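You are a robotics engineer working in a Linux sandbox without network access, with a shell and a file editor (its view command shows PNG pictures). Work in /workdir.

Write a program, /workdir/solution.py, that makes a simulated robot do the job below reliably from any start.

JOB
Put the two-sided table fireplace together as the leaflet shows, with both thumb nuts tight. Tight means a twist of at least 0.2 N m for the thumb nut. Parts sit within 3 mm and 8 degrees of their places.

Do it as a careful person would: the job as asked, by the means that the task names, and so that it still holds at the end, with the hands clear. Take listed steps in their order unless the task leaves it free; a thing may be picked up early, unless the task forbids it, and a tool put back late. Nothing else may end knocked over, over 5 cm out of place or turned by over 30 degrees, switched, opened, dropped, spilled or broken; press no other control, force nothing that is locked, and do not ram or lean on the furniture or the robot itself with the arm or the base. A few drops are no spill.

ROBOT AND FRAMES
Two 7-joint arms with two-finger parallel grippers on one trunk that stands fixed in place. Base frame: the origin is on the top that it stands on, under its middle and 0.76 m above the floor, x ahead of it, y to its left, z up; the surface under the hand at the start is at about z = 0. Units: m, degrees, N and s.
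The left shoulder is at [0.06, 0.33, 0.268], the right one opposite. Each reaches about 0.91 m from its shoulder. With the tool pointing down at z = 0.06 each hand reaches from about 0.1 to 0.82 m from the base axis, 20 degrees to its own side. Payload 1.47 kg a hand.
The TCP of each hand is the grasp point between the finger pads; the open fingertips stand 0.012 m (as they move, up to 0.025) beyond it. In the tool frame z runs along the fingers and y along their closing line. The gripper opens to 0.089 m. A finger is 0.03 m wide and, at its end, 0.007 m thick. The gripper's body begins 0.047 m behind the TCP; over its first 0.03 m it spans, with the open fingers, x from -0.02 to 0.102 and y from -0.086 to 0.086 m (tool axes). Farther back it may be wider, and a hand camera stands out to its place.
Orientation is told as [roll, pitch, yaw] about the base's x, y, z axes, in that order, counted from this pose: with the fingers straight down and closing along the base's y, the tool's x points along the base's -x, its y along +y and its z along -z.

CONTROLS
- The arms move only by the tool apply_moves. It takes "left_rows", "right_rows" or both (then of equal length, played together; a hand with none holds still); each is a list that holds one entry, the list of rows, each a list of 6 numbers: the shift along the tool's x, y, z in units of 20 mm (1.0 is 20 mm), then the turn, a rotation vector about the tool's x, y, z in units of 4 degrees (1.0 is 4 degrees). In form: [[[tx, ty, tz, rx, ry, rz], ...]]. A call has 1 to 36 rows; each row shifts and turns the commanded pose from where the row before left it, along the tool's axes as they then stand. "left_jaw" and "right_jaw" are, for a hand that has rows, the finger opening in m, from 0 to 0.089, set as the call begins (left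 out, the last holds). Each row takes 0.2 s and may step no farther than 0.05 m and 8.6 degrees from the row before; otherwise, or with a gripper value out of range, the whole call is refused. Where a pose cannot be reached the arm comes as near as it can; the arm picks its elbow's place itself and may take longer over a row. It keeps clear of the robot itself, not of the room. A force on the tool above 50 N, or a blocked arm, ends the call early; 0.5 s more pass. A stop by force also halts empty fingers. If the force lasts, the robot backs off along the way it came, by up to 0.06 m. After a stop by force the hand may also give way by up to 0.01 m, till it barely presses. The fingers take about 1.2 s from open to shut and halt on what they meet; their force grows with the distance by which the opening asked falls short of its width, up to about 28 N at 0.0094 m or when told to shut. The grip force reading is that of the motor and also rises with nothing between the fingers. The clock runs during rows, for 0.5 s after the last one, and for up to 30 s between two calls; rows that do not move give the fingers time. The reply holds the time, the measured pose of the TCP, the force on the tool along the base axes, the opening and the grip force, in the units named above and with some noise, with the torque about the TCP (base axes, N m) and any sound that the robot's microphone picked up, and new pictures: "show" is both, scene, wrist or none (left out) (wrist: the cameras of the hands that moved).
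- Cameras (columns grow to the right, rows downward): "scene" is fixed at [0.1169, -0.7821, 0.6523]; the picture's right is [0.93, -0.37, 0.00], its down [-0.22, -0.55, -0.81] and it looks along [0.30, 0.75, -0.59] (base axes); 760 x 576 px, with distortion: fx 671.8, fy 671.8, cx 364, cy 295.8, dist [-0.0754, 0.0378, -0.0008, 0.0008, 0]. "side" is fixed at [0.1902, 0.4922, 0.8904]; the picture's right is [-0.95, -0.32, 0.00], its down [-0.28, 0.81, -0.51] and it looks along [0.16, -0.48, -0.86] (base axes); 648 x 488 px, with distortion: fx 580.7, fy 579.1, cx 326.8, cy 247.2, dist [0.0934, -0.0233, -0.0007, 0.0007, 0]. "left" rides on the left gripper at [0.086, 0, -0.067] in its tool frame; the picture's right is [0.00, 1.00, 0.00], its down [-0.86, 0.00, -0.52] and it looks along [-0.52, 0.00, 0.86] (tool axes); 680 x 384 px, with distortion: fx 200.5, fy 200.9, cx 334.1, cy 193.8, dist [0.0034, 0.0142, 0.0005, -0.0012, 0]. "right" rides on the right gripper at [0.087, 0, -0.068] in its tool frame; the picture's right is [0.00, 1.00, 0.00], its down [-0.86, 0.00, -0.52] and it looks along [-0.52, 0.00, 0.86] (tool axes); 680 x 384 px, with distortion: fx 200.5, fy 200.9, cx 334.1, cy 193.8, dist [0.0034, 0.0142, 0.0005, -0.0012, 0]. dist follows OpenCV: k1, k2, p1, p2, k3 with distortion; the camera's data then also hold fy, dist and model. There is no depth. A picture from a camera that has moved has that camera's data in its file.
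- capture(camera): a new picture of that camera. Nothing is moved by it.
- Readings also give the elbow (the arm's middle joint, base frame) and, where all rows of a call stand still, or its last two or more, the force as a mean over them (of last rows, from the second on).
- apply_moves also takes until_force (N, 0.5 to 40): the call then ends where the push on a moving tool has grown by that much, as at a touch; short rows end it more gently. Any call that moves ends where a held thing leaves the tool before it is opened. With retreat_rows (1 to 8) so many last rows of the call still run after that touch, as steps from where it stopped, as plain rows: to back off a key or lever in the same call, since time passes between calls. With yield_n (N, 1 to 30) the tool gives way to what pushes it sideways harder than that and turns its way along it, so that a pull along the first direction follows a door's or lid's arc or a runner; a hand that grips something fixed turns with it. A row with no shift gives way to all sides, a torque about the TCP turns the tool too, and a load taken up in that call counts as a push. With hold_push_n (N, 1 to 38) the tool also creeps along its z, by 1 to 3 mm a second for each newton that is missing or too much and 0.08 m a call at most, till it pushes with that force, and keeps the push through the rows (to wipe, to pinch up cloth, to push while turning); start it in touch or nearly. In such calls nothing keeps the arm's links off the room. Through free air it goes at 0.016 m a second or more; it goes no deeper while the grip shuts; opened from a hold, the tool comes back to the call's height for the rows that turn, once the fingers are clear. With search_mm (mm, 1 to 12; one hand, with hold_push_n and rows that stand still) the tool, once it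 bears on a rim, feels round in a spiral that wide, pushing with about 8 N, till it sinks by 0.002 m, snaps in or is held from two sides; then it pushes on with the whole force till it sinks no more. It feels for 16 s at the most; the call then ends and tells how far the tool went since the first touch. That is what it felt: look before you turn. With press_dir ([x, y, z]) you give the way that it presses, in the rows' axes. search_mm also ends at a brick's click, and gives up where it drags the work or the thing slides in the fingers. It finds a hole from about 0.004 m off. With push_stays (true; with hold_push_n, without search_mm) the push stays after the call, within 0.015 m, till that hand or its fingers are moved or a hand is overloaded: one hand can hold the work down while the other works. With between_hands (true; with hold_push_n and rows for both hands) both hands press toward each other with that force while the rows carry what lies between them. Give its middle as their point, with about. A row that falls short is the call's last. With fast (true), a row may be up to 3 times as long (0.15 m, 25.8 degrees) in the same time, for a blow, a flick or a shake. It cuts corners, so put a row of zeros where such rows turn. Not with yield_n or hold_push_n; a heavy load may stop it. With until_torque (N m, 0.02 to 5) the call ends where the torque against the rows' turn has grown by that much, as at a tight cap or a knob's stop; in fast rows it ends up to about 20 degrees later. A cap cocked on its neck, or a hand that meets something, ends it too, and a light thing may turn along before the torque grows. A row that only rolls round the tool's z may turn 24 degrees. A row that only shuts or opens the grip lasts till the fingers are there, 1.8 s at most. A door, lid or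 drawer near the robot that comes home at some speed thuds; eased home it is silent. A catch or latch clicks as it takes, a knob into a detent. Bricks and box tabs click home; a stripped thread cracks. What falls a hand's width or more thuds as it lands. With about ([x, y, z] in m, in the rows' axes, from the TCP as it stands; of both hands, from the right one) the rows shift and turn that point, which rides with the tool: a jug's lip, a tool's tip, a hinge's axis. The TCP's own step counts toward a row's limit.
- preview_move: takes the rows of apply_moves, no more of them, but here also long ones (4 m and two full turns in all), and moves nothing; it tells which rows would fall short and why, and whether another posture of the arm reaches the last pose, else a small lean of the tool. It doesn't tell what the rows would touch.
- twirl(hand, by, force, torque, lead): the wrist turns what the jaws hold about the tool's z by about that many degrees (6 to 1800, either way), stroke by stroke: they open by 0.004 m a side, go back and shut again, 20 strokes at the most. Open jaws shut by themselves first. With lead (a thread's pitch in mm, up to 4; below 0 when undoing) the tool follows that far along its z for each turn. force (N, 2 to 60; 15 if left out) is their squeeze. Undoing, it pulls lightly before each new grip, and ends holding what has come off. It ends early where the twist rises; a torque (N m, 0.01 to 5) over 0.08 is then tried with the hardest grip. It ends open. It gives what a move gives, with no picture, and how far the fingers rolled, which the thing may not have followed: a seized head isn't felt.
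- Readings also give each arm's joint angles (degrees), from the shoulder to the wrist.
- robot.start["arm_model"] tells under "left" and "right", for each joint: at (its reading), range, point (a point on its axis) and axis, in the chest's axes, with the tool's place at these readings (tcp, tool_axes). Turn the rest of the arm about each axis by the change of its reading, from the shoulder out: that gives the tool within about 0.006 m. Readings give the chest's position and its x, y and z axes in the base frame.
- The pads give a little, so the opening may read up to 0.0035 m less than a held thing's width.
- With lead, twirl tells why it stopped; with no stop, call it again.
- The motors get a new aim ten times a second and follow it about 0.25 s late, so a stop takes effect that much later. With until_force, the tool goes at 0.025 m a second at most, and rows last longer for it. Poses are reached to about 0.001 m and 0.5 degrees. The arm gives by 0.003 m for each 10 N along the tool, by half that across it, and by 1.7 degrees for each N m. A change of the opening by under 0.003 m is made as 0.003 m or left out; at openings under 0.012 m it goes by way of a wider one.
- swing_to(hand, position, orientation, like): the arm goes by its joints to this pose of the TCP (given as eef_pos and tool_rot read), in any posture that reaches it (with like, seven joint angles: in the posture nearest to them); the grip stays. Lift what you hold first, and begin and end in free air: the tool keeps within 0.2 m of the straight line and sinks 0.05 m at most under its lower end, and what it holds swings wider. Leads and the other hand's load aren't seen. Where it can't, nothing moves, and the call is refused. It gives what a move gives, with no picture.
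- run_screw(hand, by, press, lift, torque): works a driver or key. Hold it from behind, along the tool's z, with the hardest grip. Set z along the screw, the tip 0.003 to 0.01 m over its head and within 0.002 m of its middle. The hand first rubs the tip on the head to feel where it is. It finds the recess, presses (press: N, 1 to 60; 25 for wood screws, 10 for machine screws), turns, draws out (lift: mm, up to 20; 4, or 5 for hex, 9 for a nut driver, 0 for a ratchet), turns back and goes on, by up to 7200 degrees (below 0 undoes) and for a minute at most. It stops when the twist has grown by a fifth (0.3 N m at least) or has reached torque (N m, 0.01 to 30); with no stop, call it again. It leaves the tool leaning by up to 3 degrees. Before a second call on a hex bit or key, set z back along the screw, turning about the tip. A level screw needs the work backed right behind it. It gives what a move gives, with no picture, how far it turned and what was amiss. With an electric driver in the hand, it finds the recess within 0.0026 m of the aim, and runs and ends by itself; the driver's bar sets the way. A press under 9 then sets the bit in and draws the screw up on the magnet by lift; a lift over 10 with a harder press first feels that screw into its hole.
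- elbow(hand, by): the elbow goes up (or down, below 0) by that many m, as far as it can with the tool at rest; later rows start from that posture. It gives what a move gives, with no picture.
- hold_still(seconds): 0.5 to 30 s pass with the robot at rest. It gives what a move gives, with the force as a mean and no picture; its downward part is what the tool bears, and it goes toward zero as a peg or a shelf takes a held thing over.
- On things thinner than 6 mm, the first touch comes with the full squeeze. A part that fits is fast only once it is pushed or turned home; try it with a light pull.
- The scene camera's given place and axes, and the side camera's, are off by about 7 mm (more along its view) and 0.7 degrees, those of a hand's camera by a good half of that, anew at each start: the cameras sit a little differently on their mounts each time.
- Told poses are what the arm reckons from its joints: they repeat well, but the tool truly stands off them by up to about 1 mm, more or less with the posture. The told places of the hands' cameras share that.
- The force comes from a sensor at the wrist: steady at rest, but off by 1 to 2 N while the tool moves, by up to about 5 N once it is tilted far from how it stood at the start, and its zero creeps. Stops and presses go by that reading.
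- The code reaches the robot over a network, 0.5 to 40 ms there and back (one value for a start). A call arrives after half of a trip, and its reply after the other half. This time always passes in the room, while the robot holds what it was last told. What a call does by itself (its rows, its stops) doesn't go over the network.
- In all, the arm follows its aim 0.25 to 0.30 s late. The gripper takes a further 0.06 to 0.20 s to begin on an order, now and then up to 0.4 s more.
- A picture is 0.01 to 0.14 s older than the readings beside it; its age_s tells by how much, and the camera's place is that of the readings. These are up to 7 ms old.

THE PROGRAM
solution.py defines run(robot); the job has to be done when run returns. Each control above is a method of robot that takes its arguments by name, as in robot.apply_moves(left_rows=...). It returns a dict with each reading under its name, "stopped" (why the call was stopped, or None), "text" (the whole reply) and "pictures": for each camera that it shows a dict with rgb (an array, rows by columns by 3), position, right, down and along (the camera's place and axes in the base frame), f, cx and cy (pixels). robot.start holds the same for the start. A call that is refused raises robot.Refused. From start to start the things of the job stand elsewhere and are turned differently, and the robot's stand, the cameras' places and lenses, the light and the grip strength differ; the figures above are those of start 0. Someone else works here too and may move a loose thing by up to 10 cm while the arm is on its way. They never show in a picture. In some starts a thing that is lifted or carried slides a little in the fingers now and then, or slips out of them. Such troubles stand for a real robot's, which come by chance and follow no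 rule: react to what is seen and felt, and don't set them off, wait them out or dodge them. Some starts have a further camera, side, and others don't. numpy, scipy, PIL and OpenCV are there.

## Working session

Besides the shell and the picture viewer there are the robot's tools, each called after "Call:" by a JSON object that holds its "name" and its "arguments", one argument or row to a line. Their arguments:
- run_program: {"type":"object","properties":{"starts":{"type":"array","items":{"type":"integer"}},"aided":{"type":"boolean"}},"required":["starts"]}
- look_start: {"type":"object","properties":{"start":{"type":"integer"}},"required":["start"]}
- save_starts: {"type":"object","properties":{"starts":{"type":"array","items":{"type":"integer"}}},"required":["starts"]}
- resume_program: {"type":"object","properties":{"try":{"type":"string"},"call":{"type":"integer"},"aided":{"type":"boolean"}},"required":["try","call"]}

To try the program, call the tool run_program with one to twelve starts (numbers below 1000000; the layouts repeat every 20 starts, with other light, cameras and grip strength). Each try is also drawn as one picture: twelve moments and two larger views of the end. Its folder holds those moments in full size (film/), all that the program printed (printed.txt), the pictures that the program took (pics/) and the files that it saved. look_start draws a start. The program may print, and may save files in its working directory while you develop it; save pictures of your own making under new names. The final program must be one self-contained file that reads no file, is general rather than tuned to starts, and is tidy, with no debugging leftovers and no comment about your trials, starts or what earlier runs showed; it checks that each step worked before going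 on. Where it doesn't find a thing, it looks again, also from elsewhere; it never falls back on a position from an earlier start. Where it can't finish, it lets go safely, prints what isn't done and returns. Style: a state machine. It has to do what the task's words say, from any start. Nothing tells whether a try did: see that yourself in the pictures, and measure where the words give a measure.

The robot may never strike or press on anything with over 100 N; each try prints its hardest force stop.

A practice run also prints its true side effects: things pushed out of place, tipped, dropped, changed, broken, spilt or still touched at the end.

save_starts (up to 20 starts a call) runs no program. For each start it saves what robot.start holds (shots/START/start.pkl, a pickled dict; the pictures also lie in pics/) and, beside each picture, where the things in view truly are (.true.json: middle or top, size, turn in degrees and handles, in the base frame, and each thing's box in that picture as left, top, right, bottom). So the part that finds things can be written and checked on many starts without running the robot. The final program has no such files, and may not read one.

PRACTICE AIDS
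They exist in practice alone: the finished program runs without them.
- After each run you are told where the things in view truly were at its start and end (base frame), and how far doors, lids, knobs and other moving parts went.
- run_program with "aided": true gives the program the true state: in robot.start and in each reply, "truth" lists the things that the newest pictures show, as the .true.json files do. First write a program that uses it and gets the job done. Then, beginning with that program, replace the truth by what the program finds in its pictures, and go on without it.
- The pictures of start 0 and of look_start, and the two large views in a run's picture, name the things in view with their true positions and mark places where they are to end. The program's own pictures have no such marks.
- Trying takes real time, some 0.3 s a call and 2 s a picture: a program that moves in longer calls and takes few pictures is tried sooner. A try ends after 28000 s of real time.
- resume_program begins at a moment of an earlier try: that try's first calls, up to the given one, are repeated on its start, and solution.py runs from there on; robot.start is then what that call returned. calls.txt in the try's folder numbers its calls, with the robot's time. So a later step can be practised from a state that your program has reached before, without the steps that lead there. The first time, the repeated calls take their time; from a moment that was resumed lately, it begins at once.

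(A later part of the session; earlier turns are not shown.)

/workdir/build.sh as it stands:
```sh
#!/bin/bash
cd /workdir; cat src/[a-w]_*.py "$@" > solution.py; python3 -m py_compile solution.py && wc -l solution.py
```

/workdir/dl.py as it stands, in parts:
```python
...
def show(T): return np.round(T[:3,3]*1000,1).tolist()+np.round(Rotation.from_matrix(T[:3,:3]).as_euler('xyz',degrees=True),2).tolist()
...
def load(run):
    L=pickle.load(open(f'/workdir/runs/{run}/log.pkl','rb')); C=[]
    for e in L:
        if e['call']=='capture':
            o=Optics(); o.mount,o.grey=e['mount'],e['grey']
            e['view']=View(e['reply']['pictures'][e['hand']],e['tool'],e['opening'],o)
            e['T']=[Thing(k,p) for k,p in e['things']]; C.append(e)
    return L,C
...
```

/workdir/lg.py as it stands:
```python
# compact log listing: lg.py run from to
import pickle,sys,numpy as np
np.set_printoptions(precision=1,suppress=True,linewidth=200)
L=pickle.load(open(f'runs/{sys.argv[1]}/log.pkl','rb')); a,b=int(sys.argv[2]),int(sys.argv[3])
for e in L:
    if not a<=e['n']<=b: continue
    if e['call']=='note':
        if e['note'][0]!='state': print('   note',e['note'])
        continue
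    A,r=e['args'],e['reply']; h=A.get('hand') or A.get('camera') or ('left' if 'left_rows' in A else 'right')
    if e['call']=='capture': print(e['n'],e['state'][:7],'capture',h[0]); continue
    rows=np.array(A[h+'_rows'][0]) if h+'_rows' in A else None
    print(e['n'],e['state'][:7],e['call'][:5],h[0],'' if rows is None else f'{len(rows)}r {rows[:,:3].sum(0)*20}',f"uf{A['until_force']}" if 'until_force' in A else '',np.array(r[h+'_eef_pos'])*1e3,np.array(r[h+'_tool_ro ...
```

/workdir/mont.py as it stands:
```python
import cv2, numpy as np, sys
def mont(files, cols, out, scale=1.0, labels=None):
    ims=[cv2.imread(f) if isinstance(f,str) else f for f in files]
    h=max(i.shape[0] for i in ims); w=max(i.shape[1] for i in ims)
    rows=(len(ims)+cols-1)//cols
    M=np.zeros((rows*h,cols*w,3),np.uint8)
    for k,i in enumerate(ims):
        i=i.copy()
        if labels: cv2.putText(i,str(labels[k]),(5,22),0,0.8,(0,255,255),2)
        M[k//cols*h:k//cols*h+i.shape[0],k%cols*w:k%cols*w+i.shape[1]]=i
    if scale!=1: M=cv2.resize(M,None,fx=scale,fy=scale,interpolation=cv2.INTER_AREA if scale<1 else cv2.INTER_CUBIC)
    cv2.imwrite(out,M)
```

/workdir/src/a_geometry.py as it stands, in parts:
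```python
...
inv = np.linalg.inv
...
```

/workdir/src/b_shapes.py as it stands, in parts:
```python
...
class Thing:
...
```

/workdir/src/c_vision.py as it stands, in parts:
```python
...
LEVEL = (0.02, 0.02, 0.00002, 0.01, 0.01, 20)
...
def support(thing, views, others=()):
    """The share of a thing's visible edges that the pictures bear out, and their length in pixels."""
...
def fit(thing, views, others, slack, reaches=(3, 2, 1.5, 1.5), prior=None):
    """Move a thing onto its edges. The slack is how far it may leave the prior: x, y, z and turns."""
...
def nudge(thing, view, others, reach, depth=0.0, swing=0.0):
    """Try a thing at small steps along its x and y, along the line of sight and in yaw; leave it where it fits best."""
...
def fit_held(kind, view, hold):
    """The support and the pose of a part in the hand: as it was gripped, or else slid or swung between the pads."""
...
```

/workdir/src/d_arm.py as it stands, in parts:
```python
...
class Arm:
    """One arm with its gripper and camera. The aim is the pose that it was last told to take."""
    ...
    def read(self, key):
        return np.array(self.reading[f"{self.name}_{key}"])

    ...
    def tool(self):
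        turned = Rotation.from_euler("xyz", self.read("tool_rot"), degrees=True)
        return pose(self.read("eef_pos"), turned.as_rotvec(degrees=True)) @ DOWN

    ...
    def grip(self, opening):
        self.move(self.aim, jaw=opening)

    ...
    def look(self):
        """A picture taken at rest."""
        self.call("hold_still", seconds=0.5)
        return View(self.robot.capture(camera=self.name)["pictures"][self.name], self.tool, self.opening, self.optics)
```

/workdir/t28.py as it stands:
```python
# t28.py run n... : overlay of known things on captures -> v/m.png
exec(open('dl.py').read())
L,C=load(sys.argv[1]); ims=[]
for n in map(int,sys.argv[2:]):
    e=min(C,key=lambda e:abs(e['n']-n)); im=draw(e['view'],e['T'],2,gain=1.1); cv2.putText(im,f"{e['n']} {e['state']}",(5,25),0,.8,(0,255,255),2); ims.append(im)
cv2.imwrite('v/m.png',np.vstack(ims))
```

View /workdir/runs/017_start13/film.png

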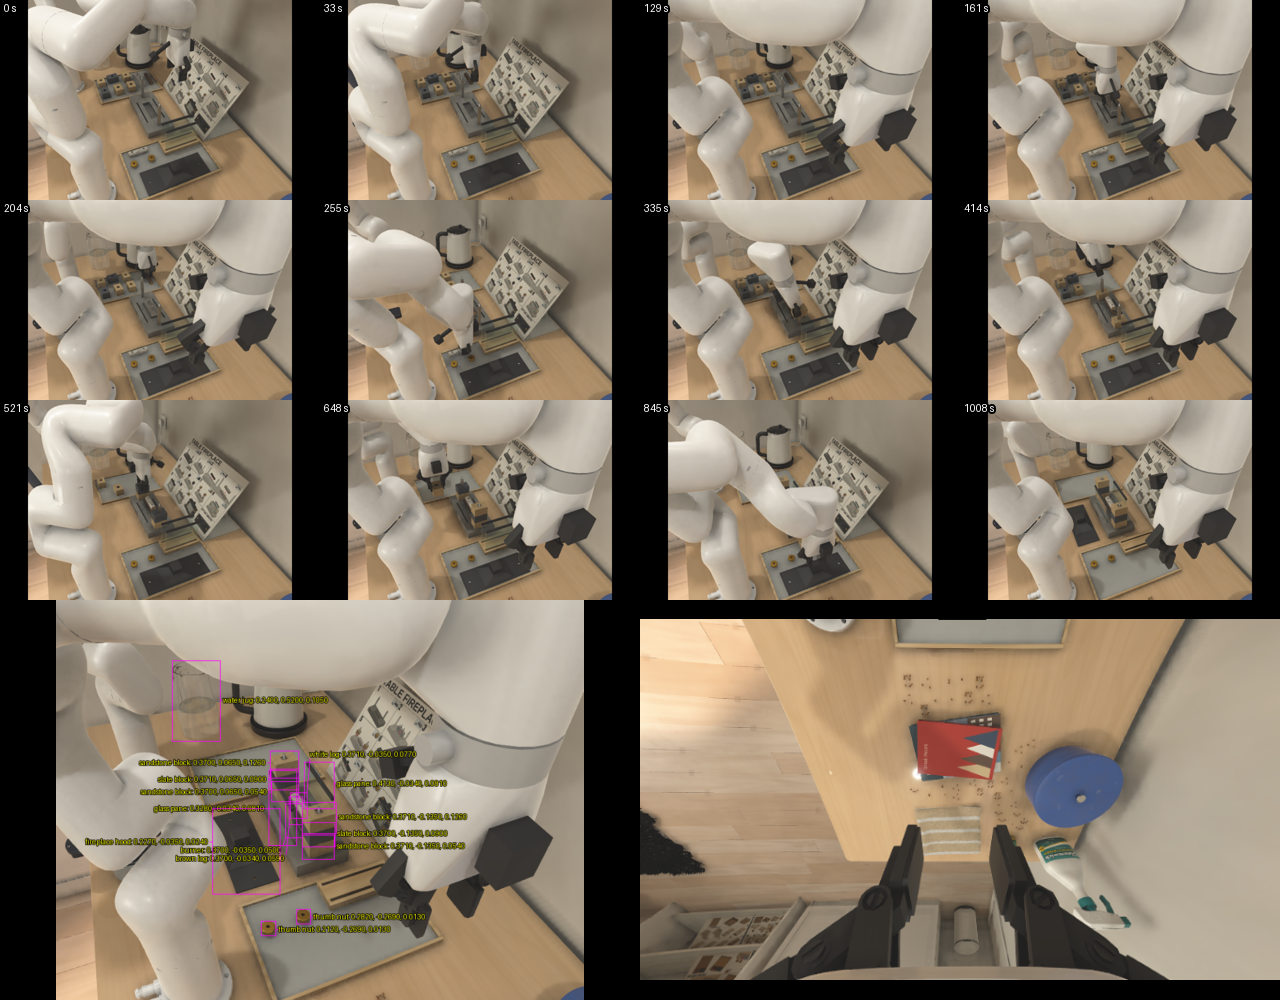

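```bash
cd /workdir && python3 t28.py 017_start13 435 451 && python3 - <<'E'
exec(open('dl.py').read())
for run in ('017_start13','017_start9','017_start14','017_start15','017_start2'):
    L,C=load(run)
    for e in C:
        if e['state']=='align' and e['part']=='hood':
            T=e['T']; v=e['view']; hood=[t for t in T if t.kind=='hood'][0]; hood.pose=v.tool@inv(e['hold'])
            m,hood.pose=fit_held('hood',v,e['hold'])
            print(run,e['n'],'held',round(m,2),'plinth',np.round(support(T[0],[v],T),2),show(T[0].pose),[ (t.kind[:5],round(support(t,[v],T)[0],2),int(support(t,[v],T)[1])) for t in T[1:12] if support(t,[v],T)[1]>30])
E
```

```text
017_start13 451 held 0.77 plinth [  0.27 643.37] [369.5, -34.0, 0.0, -0.01, -0.0, -90.01] [('burne', np.float64(0.45), 418), ('brown', np.float64(0.29), 143), ('white', np.float64(0.46), 385), ('sands', np.float64(0.33), 39), ('sands', np.float64(0.46), 38), ('slate', np.float64(0.51), 47), ('slate', np.float64(0.54), 119), ('sands', np.float64(0.42), 476), ('sands', np.float64(0.62), 495), ('glass', np.float64(0.21), 695)]
017_start13 454 held 0.74 plinth [  0.27 636.5 ] [369.5, -34.0, 0.0, -0.01, -0.0, -90.01] [('burne', np.float64(0.47), 420), ('brown', np.float64(0.16), 149), ('white', np.float64(0.44), 386), ('sands', np.float64(0.28), 39), ('sands', np.float64(0.38), 39), ('slate', np.float64(0.52), 47), ('slate', np.float64(0.43), 119), ('sands', np.float64(0.39), 482), ('sands', np.float64(0.52), 491), ('glass', np.float64(0.13), 699)]
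017_start13 457 held 0.75 plinth [  0.27 636.81] [369.5, -34.0, 0.0, -0.01, -0.0, -90.01] [('burne', np.float64(0.47), 420), ('brown', np.float64(0.16), 149), ('white', np.float64(0.37), 386), ('sands', np.float64(0.36), 39), ('sands', np.float64(0.38), 39), ('slate', np.float64(0.5), 47), ('slate', np.float64(0.39), 119), ('sands', np.float64(0.42), 482), ('sands', np.float64(0.51), 491), ('glass', np.float64(0.1), 700)]
017_start13 460 held 0.72 plinth [0. 0.] [369.5, -34.0, 0.0, -0.01, -0.0, -90.01] []
017_start13 464 held 0.73 plinth [0. 0.] [369.5, -34.0, 0.0, -0.01, -0.0, -90.01] []
017_start13 484 held 0.76 plinth [  0.24 624.78] [369.5, -34.0, 0.0, -0.01, -0.0, -90.01] [('burne', np.float64(0.43), 418), ('brown', np.float64(0.19), 168), ('white', np.float64(0.43), 384), ('sands', np.float64(0.33), 39), ('sands', np.float64(0.42), 38), ('slate', np.float64(0.52), 47), ('slate', np.float64(0.51), 118), ('sands', np.float64(0.41), 476), ('sands', np.float64(0.6), 490), ('glass', np.float64(0.14), 694)]
017_start13 487 held 0.75 plinth [  0.24 624.77] [369.5, -34.0, 0.0, -0.01, -0.0, -90.01] [('burne', np.float64(0.44), 418), ('brown', np.float64(0.22), 168), ('white', np.float64(0.43), 384), ('sands', np.float64(0.29), 39), ('sands', np.float64(0.46), 38), ('slate', np.float64(0.52), 47), ('slate', np.float64(0.58), 118), ('sands', np.float64(0.37), 476), ('sands', np.float64(0.61), 489), ('glass', np.float64(0.14), 694)]
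017_start13 490 held 0.73 plinth [  0.25 624.77] [369.5, -34.0, 0.0, -0.01, -0.0, -90.01] [('burne', np.float64(0.43), 418), ('brown', np.float64(0.22), 168), ('white', np.float64(0.44), 384), ('sands', np.float64(0.31), 39), ('sands', np.float64(0.47), 38), ('slate', np.float64(0.52), 47), ('slate', np.float64(0.56), 118), ('sands', np.float64(0.37), 476), ('sands', np.float64(0.59), 489), ('glass', np.float64(0.17), 694)]
017_start13 493 held 0.73 plinth [ 0.42 64.36] [369.5, -34.0, 0.0, -0.01, -0.0, -90.01] [('white', np.float64(0.8), 56), ('sands', np.float64(0.47), 42), ('slate', np.float64(0.68), 71), ('sands', np.float64(0.81), 123), ('sands', np.float64(0.77), 118), ('glass', np.float64(0.05), 182)]
017_start13 497 held 0.73 plinth [ 0.67 55.01] [369.5, -34.0, 0.0, -0.01, -0.0, -90.01] []
017_start13 519 held 0.75 plinth [  0.52 289.92] [369.5, -34.0, 0.0, -0.01, -0.0, -90.01] []
017_start13 523 held 0.58 plinth [  0.67 150.54] [369.5, -34.0, 0.0, -0.01, -0.0, -90.01] []
017_start13 543 held 0.7 plinth [  0.27 622.02] [369.5, -34.0, 0.0, -0.01, -0.0, -90.01] [('burne', np.float64(0.38), 416), ('brown', np.float64(0.15), 163), ('white', np.float64(0.44), 373), ('sands', np.float64(0.4), 37), ('sands', np.float64(0.28), 37), ('slate', np.float64(0.53), 45), ('slate', np.float64(0.43), 114), ('sands', np.float64(0.44), 445), ('sands', np.float64(0.39), 459), ('glass', np.float64(0.03), 659)]
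017_start13 546 held 0.71 plinth [  0.26 626.28] [369.5, -34.0, 0.0, -0.01, -0.0, -90.01] [('burne', np.float64(0.35), 424), ('brown', np.float64(0.17), 164), ('white', np.float64(0.42), 375), ('sands', np.float64(0.33), 38), ('sands', np.float64(0.26), 38), ('slate', np.float64(0.6), 45), ('slate', np.float64(0.43), 114), ('sands', np.float64(0.41), 450), ('sands', np.float64(0.38), 462), ('glass', np.float64(0.07), 666)]
017_start9 536 held 0.75 plinth [  0.45 639.82] [370.7, -34.6, 0.1, -0.01, -0.01, -90.16] [('burne', np.float64(0.52), 450), ('brown', np.float64(0.17), 173), ('white', np.float64(0.23), 405), ('sands', np.float64(0.18), 112), ('sands', np.float64(0.5), 42), ('slate', np.float64(0.18), 127), ('slate', np.float64(0.59), 51), ('sands', np.float64(0.29), 496), ('sands', np.float64(0.61), 538), ('glass', np.float64(0.27), 759)]
017_start9 540 held 0.67 plinth [  0.46 322.76] [370.9, -35.0, 0.1, -0.01, -0.01, -89.9] [('glass', np.float64(0.57), 202)]
017_start14 461 held 0.7 plinth [  0.44 555.6 ] [420.6, -34.7, 0.1, -0.01, -0.01, -89.87] [('burne', np.float64(0.67), 406), ('brown', np.float64(0.28), 163), ('white', np.float64(0.64), 372), ('sands', np.float64(0.19), 37), ('sands', np.float64(0.63), 38), ('slate', np.float64(0.39), 44), ('slate', np.float64(0.57), 44), ('sands', np.float64(0.24), 435), ('sands', np.float64(0.46), 454), ('glass', np.float64(0.23), 655)]
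017_start14 465 held 0.64 plinth [  0.45 302.43] [420.9, -35.1, 0.1, -0.0, -0.01, -89.78] [('glass', np.float64(0.81), 184)]
017_start15 460 held 0.7 plinth [  0.33 612.7 ] [369.3, -34.0, 0.1, -0.01, -0.02, -90.16] [('burne', np.float64(0.36), 432), ('brown', np.float64(0.2), 168), ('white', np.float64(0.38), 386), ('sands', np.float64(0.22), 94), ('sands', np.float64(0.52), 38), ('slate', np.float64(0.28), 118), ('slate', np.float64(0.44), 47), ('sands', np.float64(0.2), 471), ('sands', np.float64(0.48), 487), ('glass', np.float64(0.35), 699)]
017_start15 464 held 0.64 plinth [  0.48 312.61] [369.8, -35.1, 0.1, -0.01, -0.02, -89.8] [('sands', np.float64(0.21), 44), ('glass', np.float64(0.54), 282)]
017_start2 496 held 0.72 plinth [  0.43 633.02] [369.5, -34.7, 0.0, 0.0, -0.0, -90.08] [('burne', np.float64(0.45), 416), ('brown', np.float64(0.33), 161), ('white', np.float64(0.56), 369), ('sands', np.float64(0.37), 35), ('sands', np.float64(0.13), 35), ('slate', np.float64(0.5), 43), ('slate', np.float64(0.22), 110), ('sands', np.float64(0.5), 482), ('sands', np.float64(0.61), 474), ('glass', np.float64(0.23), 646)]
017_start2 500 held 0.63 plinth [  0.39 301.17] [370.5, -35.4, 0.0, 0.0, -0.0, -89.74] [('glass', np.float64(0.62), 266)]
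```

View /workdir/v/m.png

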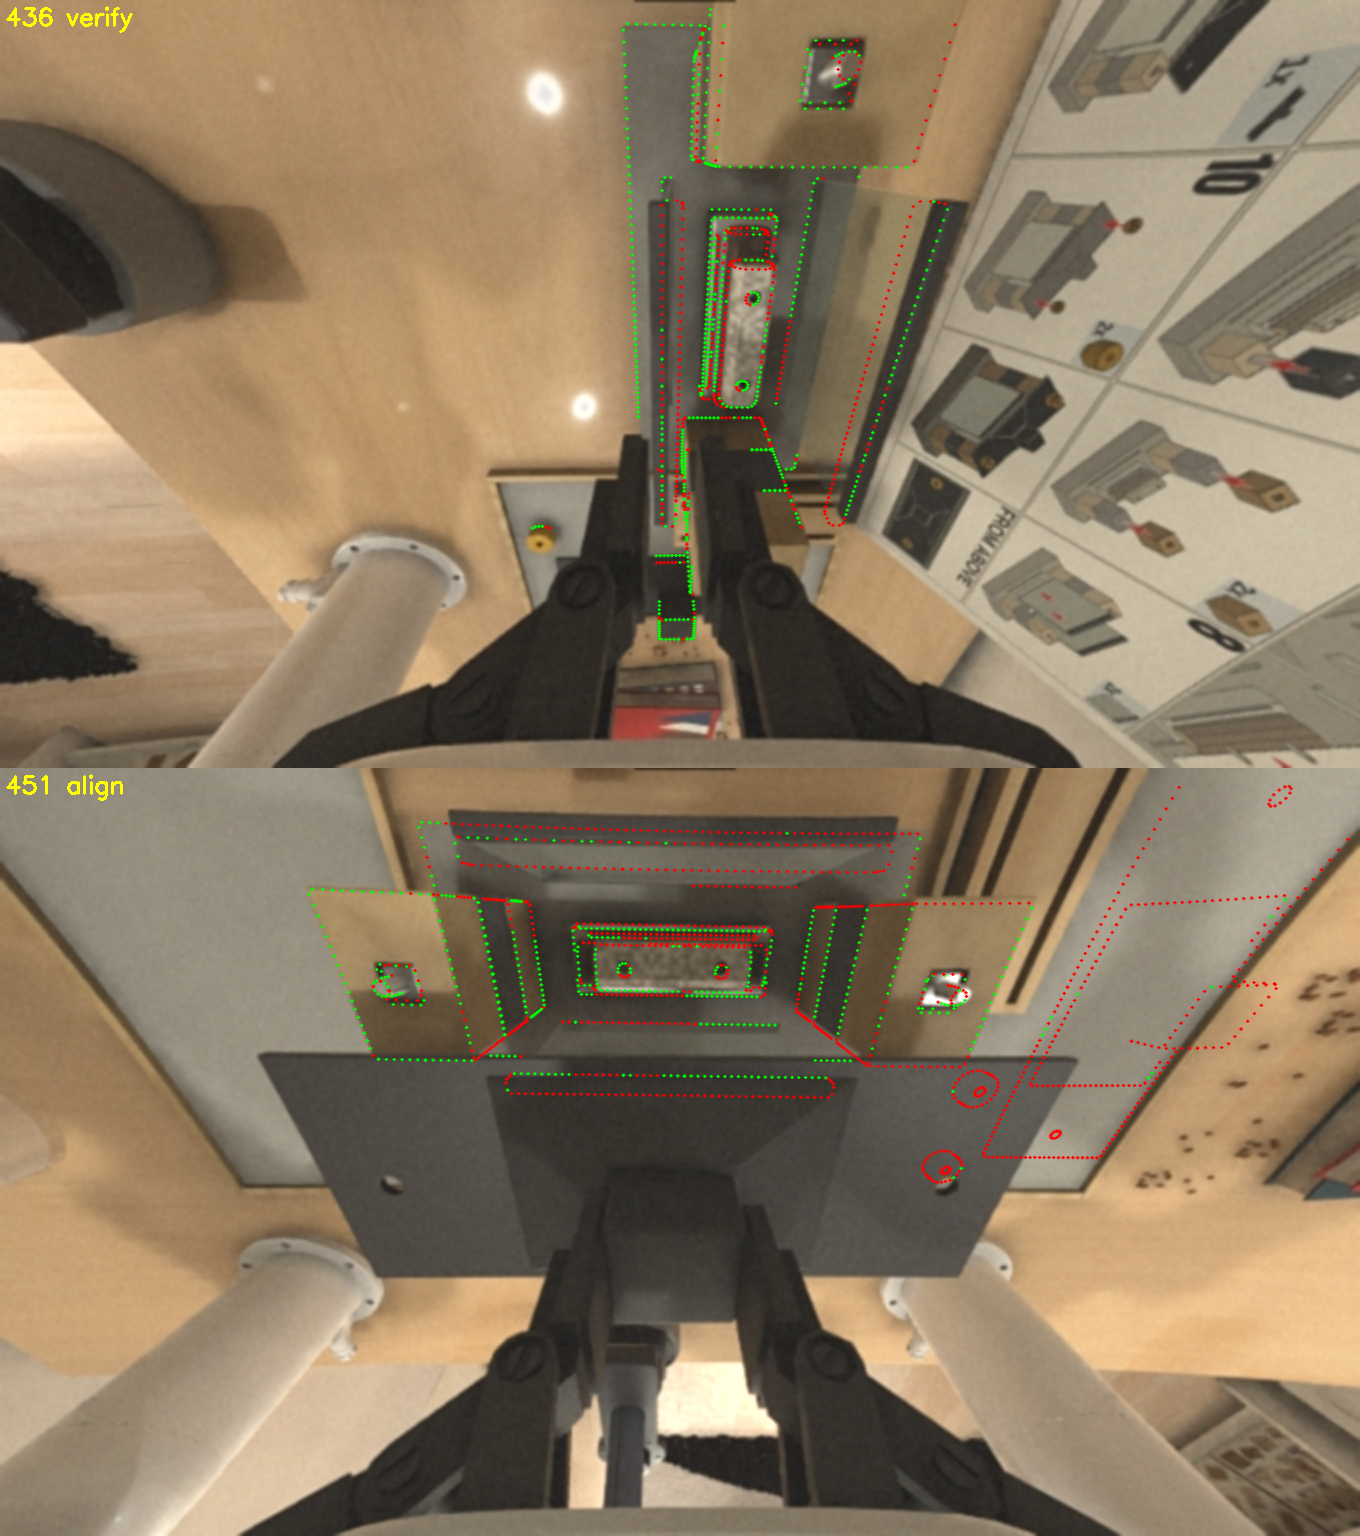

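```bash
cd /workdir && python3 - <<'E'
import pickle,numpy as np
np.set_printoptions(precision=1,suppress=True,linewidth=200)
for run in ('017_start13','017_start9','017_start14','017_start15','017_start2','016_start8','016_start20'):
    L=pickle.load(open(f'runs/{run}/log.pkl','rb')); L=[e for e in L if e['call']!='note']
    for i,e in enumerate(L):
        if e['state']=='release' and e['step'] in(9,10):
            h='left' if 'left_rows' in e['args'] else 'right'
            p=L[i-1]; r=p['reply']; r2=e['reply']; r3=L[i+1]['reply']
            print(run,e['n'],h[0],'pos',np.array(r[h+'_eef_pos'])*1e3,np.array(r[h+'_tool_rot']),'F',np.array(r[h+'_ft_force']),'off',p.get('off',0)*1e3,'-> pos',np.array(r2[h+'_eef_pos'])*1e3,'F',np.array(r2[h+'_ft_force']),'w',r2[h+'_grip_width']*1e3)
E
python3 lg.py 017_start13 380 400 | cut -c1-170
```

```text
017_start13 393 r pos [410.3 -34.  151.6] [  0.    0.1 -90. ] F [-0.2 -1.3 -2.4] off [-0.7  0.9  0.5] -> pos [410.4 -33.9 151.8] F [-0.4 -0.4 -0.3] w 14.0
017_start13 432 r pos [329.6 -34.3 152.9] [  0.5   0.3 -90.2] F [-0.5 -0.6 -1.8] off [-0.5  1.1  2.1] -> pos [329.3 -34.9 152.9] F [-0.3 -0.3 -0.1] w 14.0
017_start9 482 r pos [411.8 -33.6 152.1] [ -0.2   0.  -90. ] F [-0.3 -0.3 -1.8] off [-1.7  0.6 -1. ] -> pos [411.6 -32.9 151.8] F [ 0.1 -0.4  0.2] w 14.0
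017_start9 517 r pos [331.3 -35.  151.8] [ -0.2   0.1 -90.2] F [ 0.3 -0.5 -1.8] off [-0.4  0.2  0.2] -> pos [331.3 -35.  151.8] F [ 0.4 -0.5  0.4] w 14.0
017_start14 406 r pos [461.2 -33.8 152.9] [  0.2   0.2 -90.2] F [ 0.7  0.4 -2.9] off [-1.7  1.   2. ] -> pos [461.4 -33.7 152.7] F [ 0.7  0.6 -0.8] w 13.899999999999999
017_start14 442 r pos [381.1 -34.7 151.4] [  0.1   0.1 -90.2] F [ 0.7  0.5 -2.9] off [ 0.9 -0.7  2.3] -> pos [381.1 -34.6 151.4] F [ 0.6  0.4 -1.1] w 13.899999999999999
017_start15 406 r pos [410.5 -34.6 151.4] [ -0.3   0.2 -90.1] F [-0.3  0.6 -2.3] off [-0.9 -0.   0. ] -> pos [410.4 -34.6 151.5] F [-0.3  0.6 -0.4] w 13.899999999999999
017_start15 441 r pos [329.6 -34.9 151.5] [  0.    0.1 -90.2] F [-0.1  0.8 -2. ] off [0.7 0.4 1.4] -> pos [329.7 -34.8 151.7] F [-0.2  1.  -0.2] w 13.899999999999999
017_start2 406 r pos [410.6 -34.3 151.1] [  0.1   0.1 -90.1] F [-0.1 -0.3 -2.1] off [-0.8  1.4 -0.1] -> pos [410.6 -34.2 151.1] F [-0.1  0.3 -0.4] w 14.0
017_start2 450 r pos [330.4 -34.9 151.4] [  0.1   0.  -90.3] F [-0.1  0.3 -2.4] off [-0.3  1.1  0.7] -> pos [330.4 -34.9 151.4] F [ 0.   0.1 -0.2] w 14.0
016_start8 375 r pos [459.8 -86.9 158.2] [ -0.4   0.6 -89.8] F [ 1.3  0.4 -2.4] off [ 2.8 -1.4  0.8] -> pos [459.8 -86.9 158.2] F [-0.1  0.2 -0.5] w 14.1
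016_start8 458 r pos [379.8 -86.9 157.5] [  0.4   0.6 -90.1] F [ 0.1  1.1 -2.2] off [4.7 0.3 2.9] -> pos [380.7 -87.4 157.1] F [-0.2  0.1 -0.5] w 14.1
016_start20 737 r pos [459.4 -32.1 152.5] [  0.1  -1.2 -90. ] F [ 0.6  0.4 -2.7] off [ 0.9 -0.3  1. ] -> pos [459.5 -32.1 152.7] F [ 0.7  0.3 -1. ] w 13.899999999999999
016_start20 778 r pos [378.7 -31.5 153.8] [  0.4  -1.5 -90.2] F [ 0.5  0.1 -2.9] off [-0.5 -1.3  2.3] -> pos [378.8 -31.3 154. ] F [ 0.6  0.2 -1. ] w 13.899999999999999
380 align hold_ r   [409.6 -35.  174.9] [  0.    0.2 -89.8] F [-0.3 -0.4 -2. ] w 6.2 [-0.4  0.5 23.7] 
381 align capture r
382 enter apply r 1r [-7.2  0.2 -5.6]  [409.6 -42.2 180.6] [  0.    4.9 -90.1] F [-0.3 -0.4 -2.2] w 6.2 [-3.6  0.1 24.1] 
383 enter apply r 2r [-0.3 -0.2  3. ]  [409.9 -41.9 177.9] [  0.    4.9 -90.1] F [-0.3  0.1 -2.1] w 6.2 [-3.9  0.4 21.4] 
384 enter apply r 19r [-1.  0. 11.] uf1.5 [409.  -43.1 172.3] [  0.    4.9 -90.1] F [-0.3 -0.4 -2.2] w 6.2 [-2.8 -0.5 15.8] the force on the tool changed 
385 enter apply r 3r [-0.1  0.   1. ]  [409.1 -43.1 172.2] [  0.1   4.8 -90.1] F [-0.2 -0.2 -0.7] w 6.2 [-2.5 -0.2 15.8] 
386 enter apply r 2r [ 1.   0.7 -2.2]  [409.4 -42.1 173.2] [  0.    4.9 -90.1] F [-0.3 -0.4 -2. ] w 6.2 [-3.8 -0.1 16.7] 
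387 enter apply r 12r [-0.6  0.   7. ] uf1.5 [410.3 -42.3 166. ] [  0.    4.9 -90.1] F [-0.1 -0.3 -2.2] w 6.2 [-3.5  0.8  9.5] 
388 level_o apply r 20r [-10.    0.   -0.9] uf1 [409.7 -46.  165.7] [  0.1   5.  -90.1] F [ 0.   0.1 -2.5] w 6.2 [-0.1  0.4  9.1] the force on the tool changed 
389 level_o apply r 15r [11.5 -0.   8.1] uf3 [410.  -34.1 158.7] [  0.    0.2 -90. ] F [-0.2 -0.7 -2.1] w 6.2 [-0.8  0.6  7.5] 
390 level_o apply r 1r [ 0.2 -0.   0. ]  [410.3 -33.8 157.7] [ -0.1   0.1 -90. ] F [-0.2 -1.6 -2.3] w 6.2 [-0.9  0.6  6.6] 
391 lower apply r 2r [-0.   0.   3.1] uf3.0 [410.5 -33.9 155.4] [  0.    0.1 -90. ] F [-0.4 -1.2 -1.8] w 6.2 [-0.8  1.1  4.3] 
392 lower apply r 14r [-0.  0. 13.] uf3.0 [410.3 -34.  151.6] [  0.    0.1 -90. ] F [-0.2 -1.3 -2.4] w 6.2 [-0.7  0.9  0.5] the force on the tool changed 
393 release apply r 1r [0. 0. 0.]  [410.4 -33.9 151.8] [  0.    0.1 -90. ] F [-0.4 -0.4 -0.3] w 14.0 [-0.8  1.   0.7] 
394 verify apply r 8r [  0.  -0. -30.] uf4 [409.9 -33.8 181.9] [  0.    0.1 -90. ] F [-0.3 -0.4 -0.4] w 14.0  
395 verify apply r 1r [  0.   -0.  -23.4]  [409.5 -33.5 205.5] [  0.    0.1 -90. ] F [-0.2 -0.4 -0.3] w 14.0  
396 verify hold_ r   [409.6 -33.4 205.3] [  0.    0.1 -90. ] F [-0.3 -0.3 -0.4] w 14.0  
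397 verify capture r
398 approac swing r   [ 414.7 -212.7  204.7] [ 0.2 -0.1  0.3] F [-0.2 -0.3 -0.2] w 14.0  
399 approac hold_ r   [ 414.8 -212.6  204.7] [0.1 0.  0.3] F [-0.2 -0.4 -0.1] w 14.0  
400 approac capture r
```

```bash
cd /workdir && cat > t37.py <<'E'
# rail offset (mm, +y of plinth frame) of placed panes in every capture that shows them
exec(open('dl.py').read())
for run in sys.argv[1:]:
    L,C=load(run); out=[]
    for e in C:
        T=e['T']
        if e['step'] not in (10,11) : continue
        for t in T[1:e['step']+1]:
            if t.kind=='glass pane' and support(t,[e['view']],T)[1]>150:
                s=Thing(t.kind,t.pose); o=[x for x in T if x is not t and x.kind!='hood']; nudge(s,e['view'],o,(.003,.007)); fit(s,[e['view']],o,LEVEL)
                d=(inv(T[0].pose)@s.pose)[:3,3]*1e3; m=support(s,[e['view']],o)[0]
                if m>.45: out.append(f"{e['n']}{e['state'][0]}:{d[1]:.1f}({m:.2f})")
    print(run,*out[:12])
E
python3 t37.py 017_start13 017_start9 017_start14 017_start15 017_start2 016_start8 016_start20; python3 - <<'E'
exec(open('dl.py').read())
L,C=load('017_start13'); ims=[]
for n in (397,436):
    e=min(C,key=lambda e:abs(e['n']-n)); ims.append(cv2.resize(np.clip(e['view'].rgb[:,:,::-1]*1.3,0,255).astype('u1')[60:330,240:500],None,fx=3,fy=3,interpolation=cv2.INTER_CUBIC))
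cv2.imwrite('v/m.png',np.hstack(ims))
E
```

```text
017_start13 397v:46.3(0.89) 400a:44.9(0.95) 404a:45.1(0.90) 412a:46.1(0.94) 416a:46.1(0.90) 436v:45.7(0.76) 436v:-43.9(0.90) 451a:46.4(0.88) 454a:46.7(0.88) 457a:46.7(0.86) 484a:46.6(0.86) 487a:46.6(0.86)
017_start9 486v:40.0(0.78) 489a:39.2(0.94) 493a:39.2(0.93) 501a:39.9(0.96) 505a:40.5(0.92) 521v:40.3(0.95) 521v:-40.1(0.93) 536a:40.5(0.94) 540a:40.6(0.70)
017_start14 410v:40.4(0.85) 413a:39.6(0.73) 417a:39.9(0.84) 425a:40.2(0.96) 429a:41.8(0.67) 446v:40.9(0.94) 446v:-39.5(0.93) 461a:40.6(0.80) 465a:40.1(0.52)
017_start15 410v:40.0(0.83) 413a:39.4(0.94) 417a:39.8(0.92) 425a:39.7(0.95) 429a:40.5(0.92) 445v:40.6(0.96) 445v:-39.3(0.92) 460a:40.9(0.91) 464a:40.4(0.65)
017_start2 410v:40.6(0.82) 413a:39.5(0.95) 417a:39.6(0.92) 425a:40.1(0.95) 429a:40.7(0.95) 454v:40.6(0.93) 454v:-39.4(0.91) 473s:40.0(0.68) 473s:-39.8(0.97) 480s:39.7(0.56) 480s:-40.0(0.70) 496a:41.0(0.93)
016_start8 379v:34.4(0.75) 382v:35.1(0.81) 385v:35.4(0.86) 388v:35.2(0.60) 391a:34.6(0.81) 395a:34.4(0.76) 403a:35.1(0.93) 407a:35.0(0.95) 439a:34.6(0.90) 443a:35.3(0.87) 462v:34.8(0.93) 462v:-39.7(0.92)
016_start20 741v:40.2(0.74) 744a:38.6(0.94) 748a:39.1(0.94) 756a:39.2(0.93) 760a:40.4(0.89) 782v:40.2(0.86) 782v:-39.4(0.80) 797a:41.3(0.79) 801a:40.6(0.62)
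```

View /workdir/v/m.png

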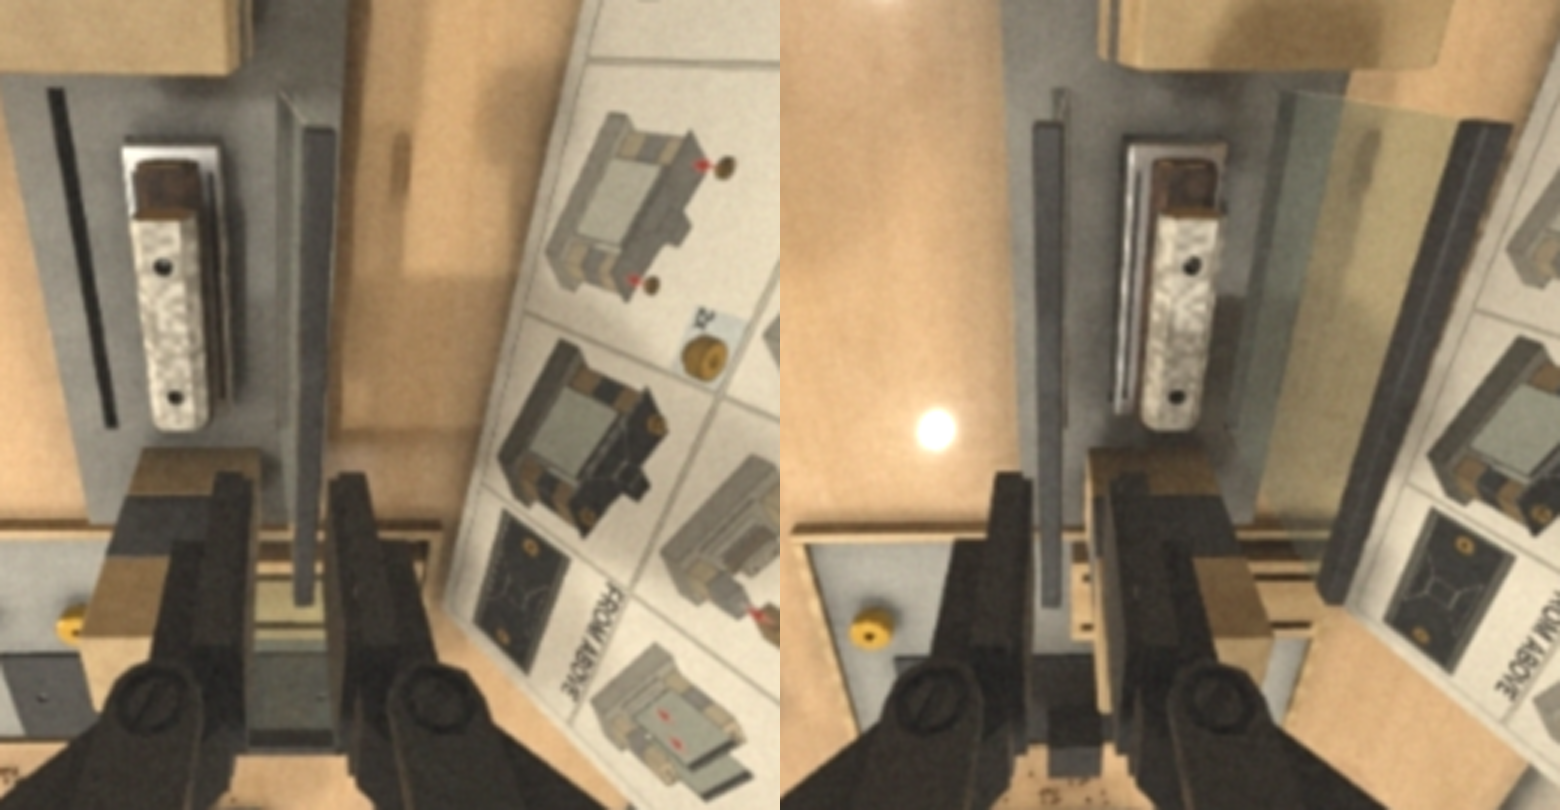

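```bash
cd /workdir
cat > x_pane.py <<'E'
def run(robot):
    L=pickle.load(open('/workdir/runs/017_start13/log.pkl','rb')); e=[x for x in L if x['call']=='capture' and x['n']==397][0]
    robot.start=dict(pickle.load(open('/workdir/shots/13/start.pkl','rb')),**robot.start)
    arm=Arm(robot,'right'); arm.optics.mount,arm.optics.grey=e['mount'],e['grey']
    T=[Thing(k,p) for k,p in e['things']]; pane=T[10]
    def rail(tag):
        v=arm.look(); s=Thing(pane.kind,pane.pose); nudge(s,v,(),(.002,.007)); fit(s,[v],(),LEVEL)
        print(tag,round((inv(T[0].pose)@s.pose)[1,3]*1e3,1),round(support(s,[v])[0],2),'w',round(arm.opening*1e3,1),'t',arm.reading['t'],arm.load[0],end=' | ')
    rail('held'); print()
    arm.grip(.014); rail('open14'); arm.grip(.024); rail('open24'); print()
    for k in range(3):
        arm.grip(.009); rail('cage9'); arm.grip(.014); rail('open14'); print()
        arm.grip(0); arm.grip(.014); rail('regrip14'); print()
    for k in range(2):
        arm.grip(0); arm.grip(.009); rail('regrip9'); arm.grip(.014); rail('open14'); print()
E
./build.sh x_rec.py x_pane.py
```

```text
1656 solution.py
```

Call:
{"name": "resume_program", "arguments": {
  "try": "017_start13",
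  "call": 392
}}

```text
start 13: the program ran to its end; ended at 766 s after 52 calls; force stops 0; side effects: none; picture: runs/018_start13/film.png
truly, at the start (base frame, m): burner middle [0.408, 0.233, 0.035], turned -88.0 degrees; brown log middle [0.466, 0.233, 0.014], turned -92.0 degrees; white log middle [0.245, -0.22, 0.014], turned 0.0 degrees; sandstone block middle [0.21, 0.281, 0.023], turned -2.0 degrees; sandstone block middle [0.35, 0.185, 0.023], turned -1.0 degrees; slate block middle [0.21, 0.185, 0.023], turned 0.0 degrees; slate block middle [0.277, 0.296, 0.023], turned 98.0 degrees; sandstone block middle [0.35, 0.281, 0.023], turned 2.0 degrees; sandstone block middle [0.28, 0.185, 0.023], turned 3.0 degrees; glass pane middle [0.415, -0.216, 0.066], turned 0.0 degrees; glass pane middle [0.415, -0.258, 0.066], turned 0.0 degrees; fireplace hood middle [0.34, -0.355, 0.029], turned 0.0 degrees; thumb nut middle [0.212, -0.269, 0.013], turned 90.0 degrees; thumb nut middle [0.282, -0.269, 0.013], turned 90.0 degrees; kettle lid middle [0.484, 0.446, 0.215], turned to -0.0 degrees (shut 0.0, open 82.0); leaflet middle [0.614, -0.057, 0.133], turned -91.0 degrees
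truly, at the end (base frame, m): burner middle [0.37, -0.035, 0.05], turned -90.0 degrees; brown log middle [0.37, -0.034, 0.059], turned -90.0 degrees; white log middle [0.371, -0.035, 0.077], turned -90.0 degrees; sandstone block middle [0.37, 0.065, 0.126], turned 90.0 degrees; sandstone block middle [0.37, 0.065, 0.054], turned 90.0 degrees; slate block middle [0.371, 0.065, 0.09], turned 91.0 degrees; slate block middle [0.37, -0.135, 0.09], turned -90.0 degrees; sandstone block middle [0.371, -0.135, 0.054], turned 90.0 degrees; sandstone block middle [0.371, -0.135, 0.126], turned 90.0 degrees; glass pane middle [0.415, -0.215, 0.066], turned 0.0 degrees; glass pane middle [0.41, -0.035, 0.081], turned -90.0 degrees; fireplace hood middle [0.34, -0.355, 0.029], turned 0.0 degrees; thumb nut middle [0.212, -0.269, 0.013], turned 90.0 degrees; thumb nut middle [0.282, -0.269, 0.013], turned 90.0 degrees; fireplace plinth middle [0.37, -0.035, 0.078], turned -90.0 degrees; leaflet middle [0.614, -0.057, 0.133], turned -91.0 degrees
truly, parts that move: kettle lid turns from 0 (shut) to 82 (open) degrees: -0 at the start, -0 to -0 on the way, -0 at the end
held 41.1 0.86 w 6.2 t 727.0 [-0.3 -1.2 -2.3] | 
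open14 37.2 0.86 w 14.0 t 729.1 [-0.3 -0.3 -0.1] | open24 34.7 0.66 w 24.2 t 731.3 [-0.2 -0.3 -0.2] | 
cage9 40.9 0.85 w 8.2 t 733.5 [-0.2 -0.4 -0.4] | open14 40.9 0.87 w 14.0 t 735.5 [-0.2 -0.3 -0.2] | 
regrip14 40.4 0.88 w 14.0 t 739.4 [-0.2 -0.4  0. ] | 
cage9 40.7 0.87 w 8.2 t 741.4 [ 0.   0.  -0.1] | open14 40.7 0.87 w 14.0 t 743.4 [-0.1 -0.1 -0.1] | 
regrip14 44.7 0.85 w 14.0 t 747.0 [-0.1 -0.1 -0.3] | 
cage9 40.4 0.87 w 8.2 t 749.0 [-0.3 -0.1 -0.1] | open14 41.2 0.89 w 14.0 t 751.0 [ 0.  -0.1 -0.1] | 
regrip14 37.1 0.85 w 14.0 t 754.4 [-0.3  0.  -0.1] | 
regrip9 40.3 0.85 w 8.2 t 758.1 [ 0.  -0.4 -0.4] | open14 43.9 0.82 w 14.0 t 760.3 [-0.1 -0.3 -0.1] | 
regrip9 40.2 0.83 w 8.2 t 764.0 [-0.2 -0.3  0. ] | open14 40.3 0.88 w 14.0 t 766.0 [-0.2 -0.4 -0.2] |
```

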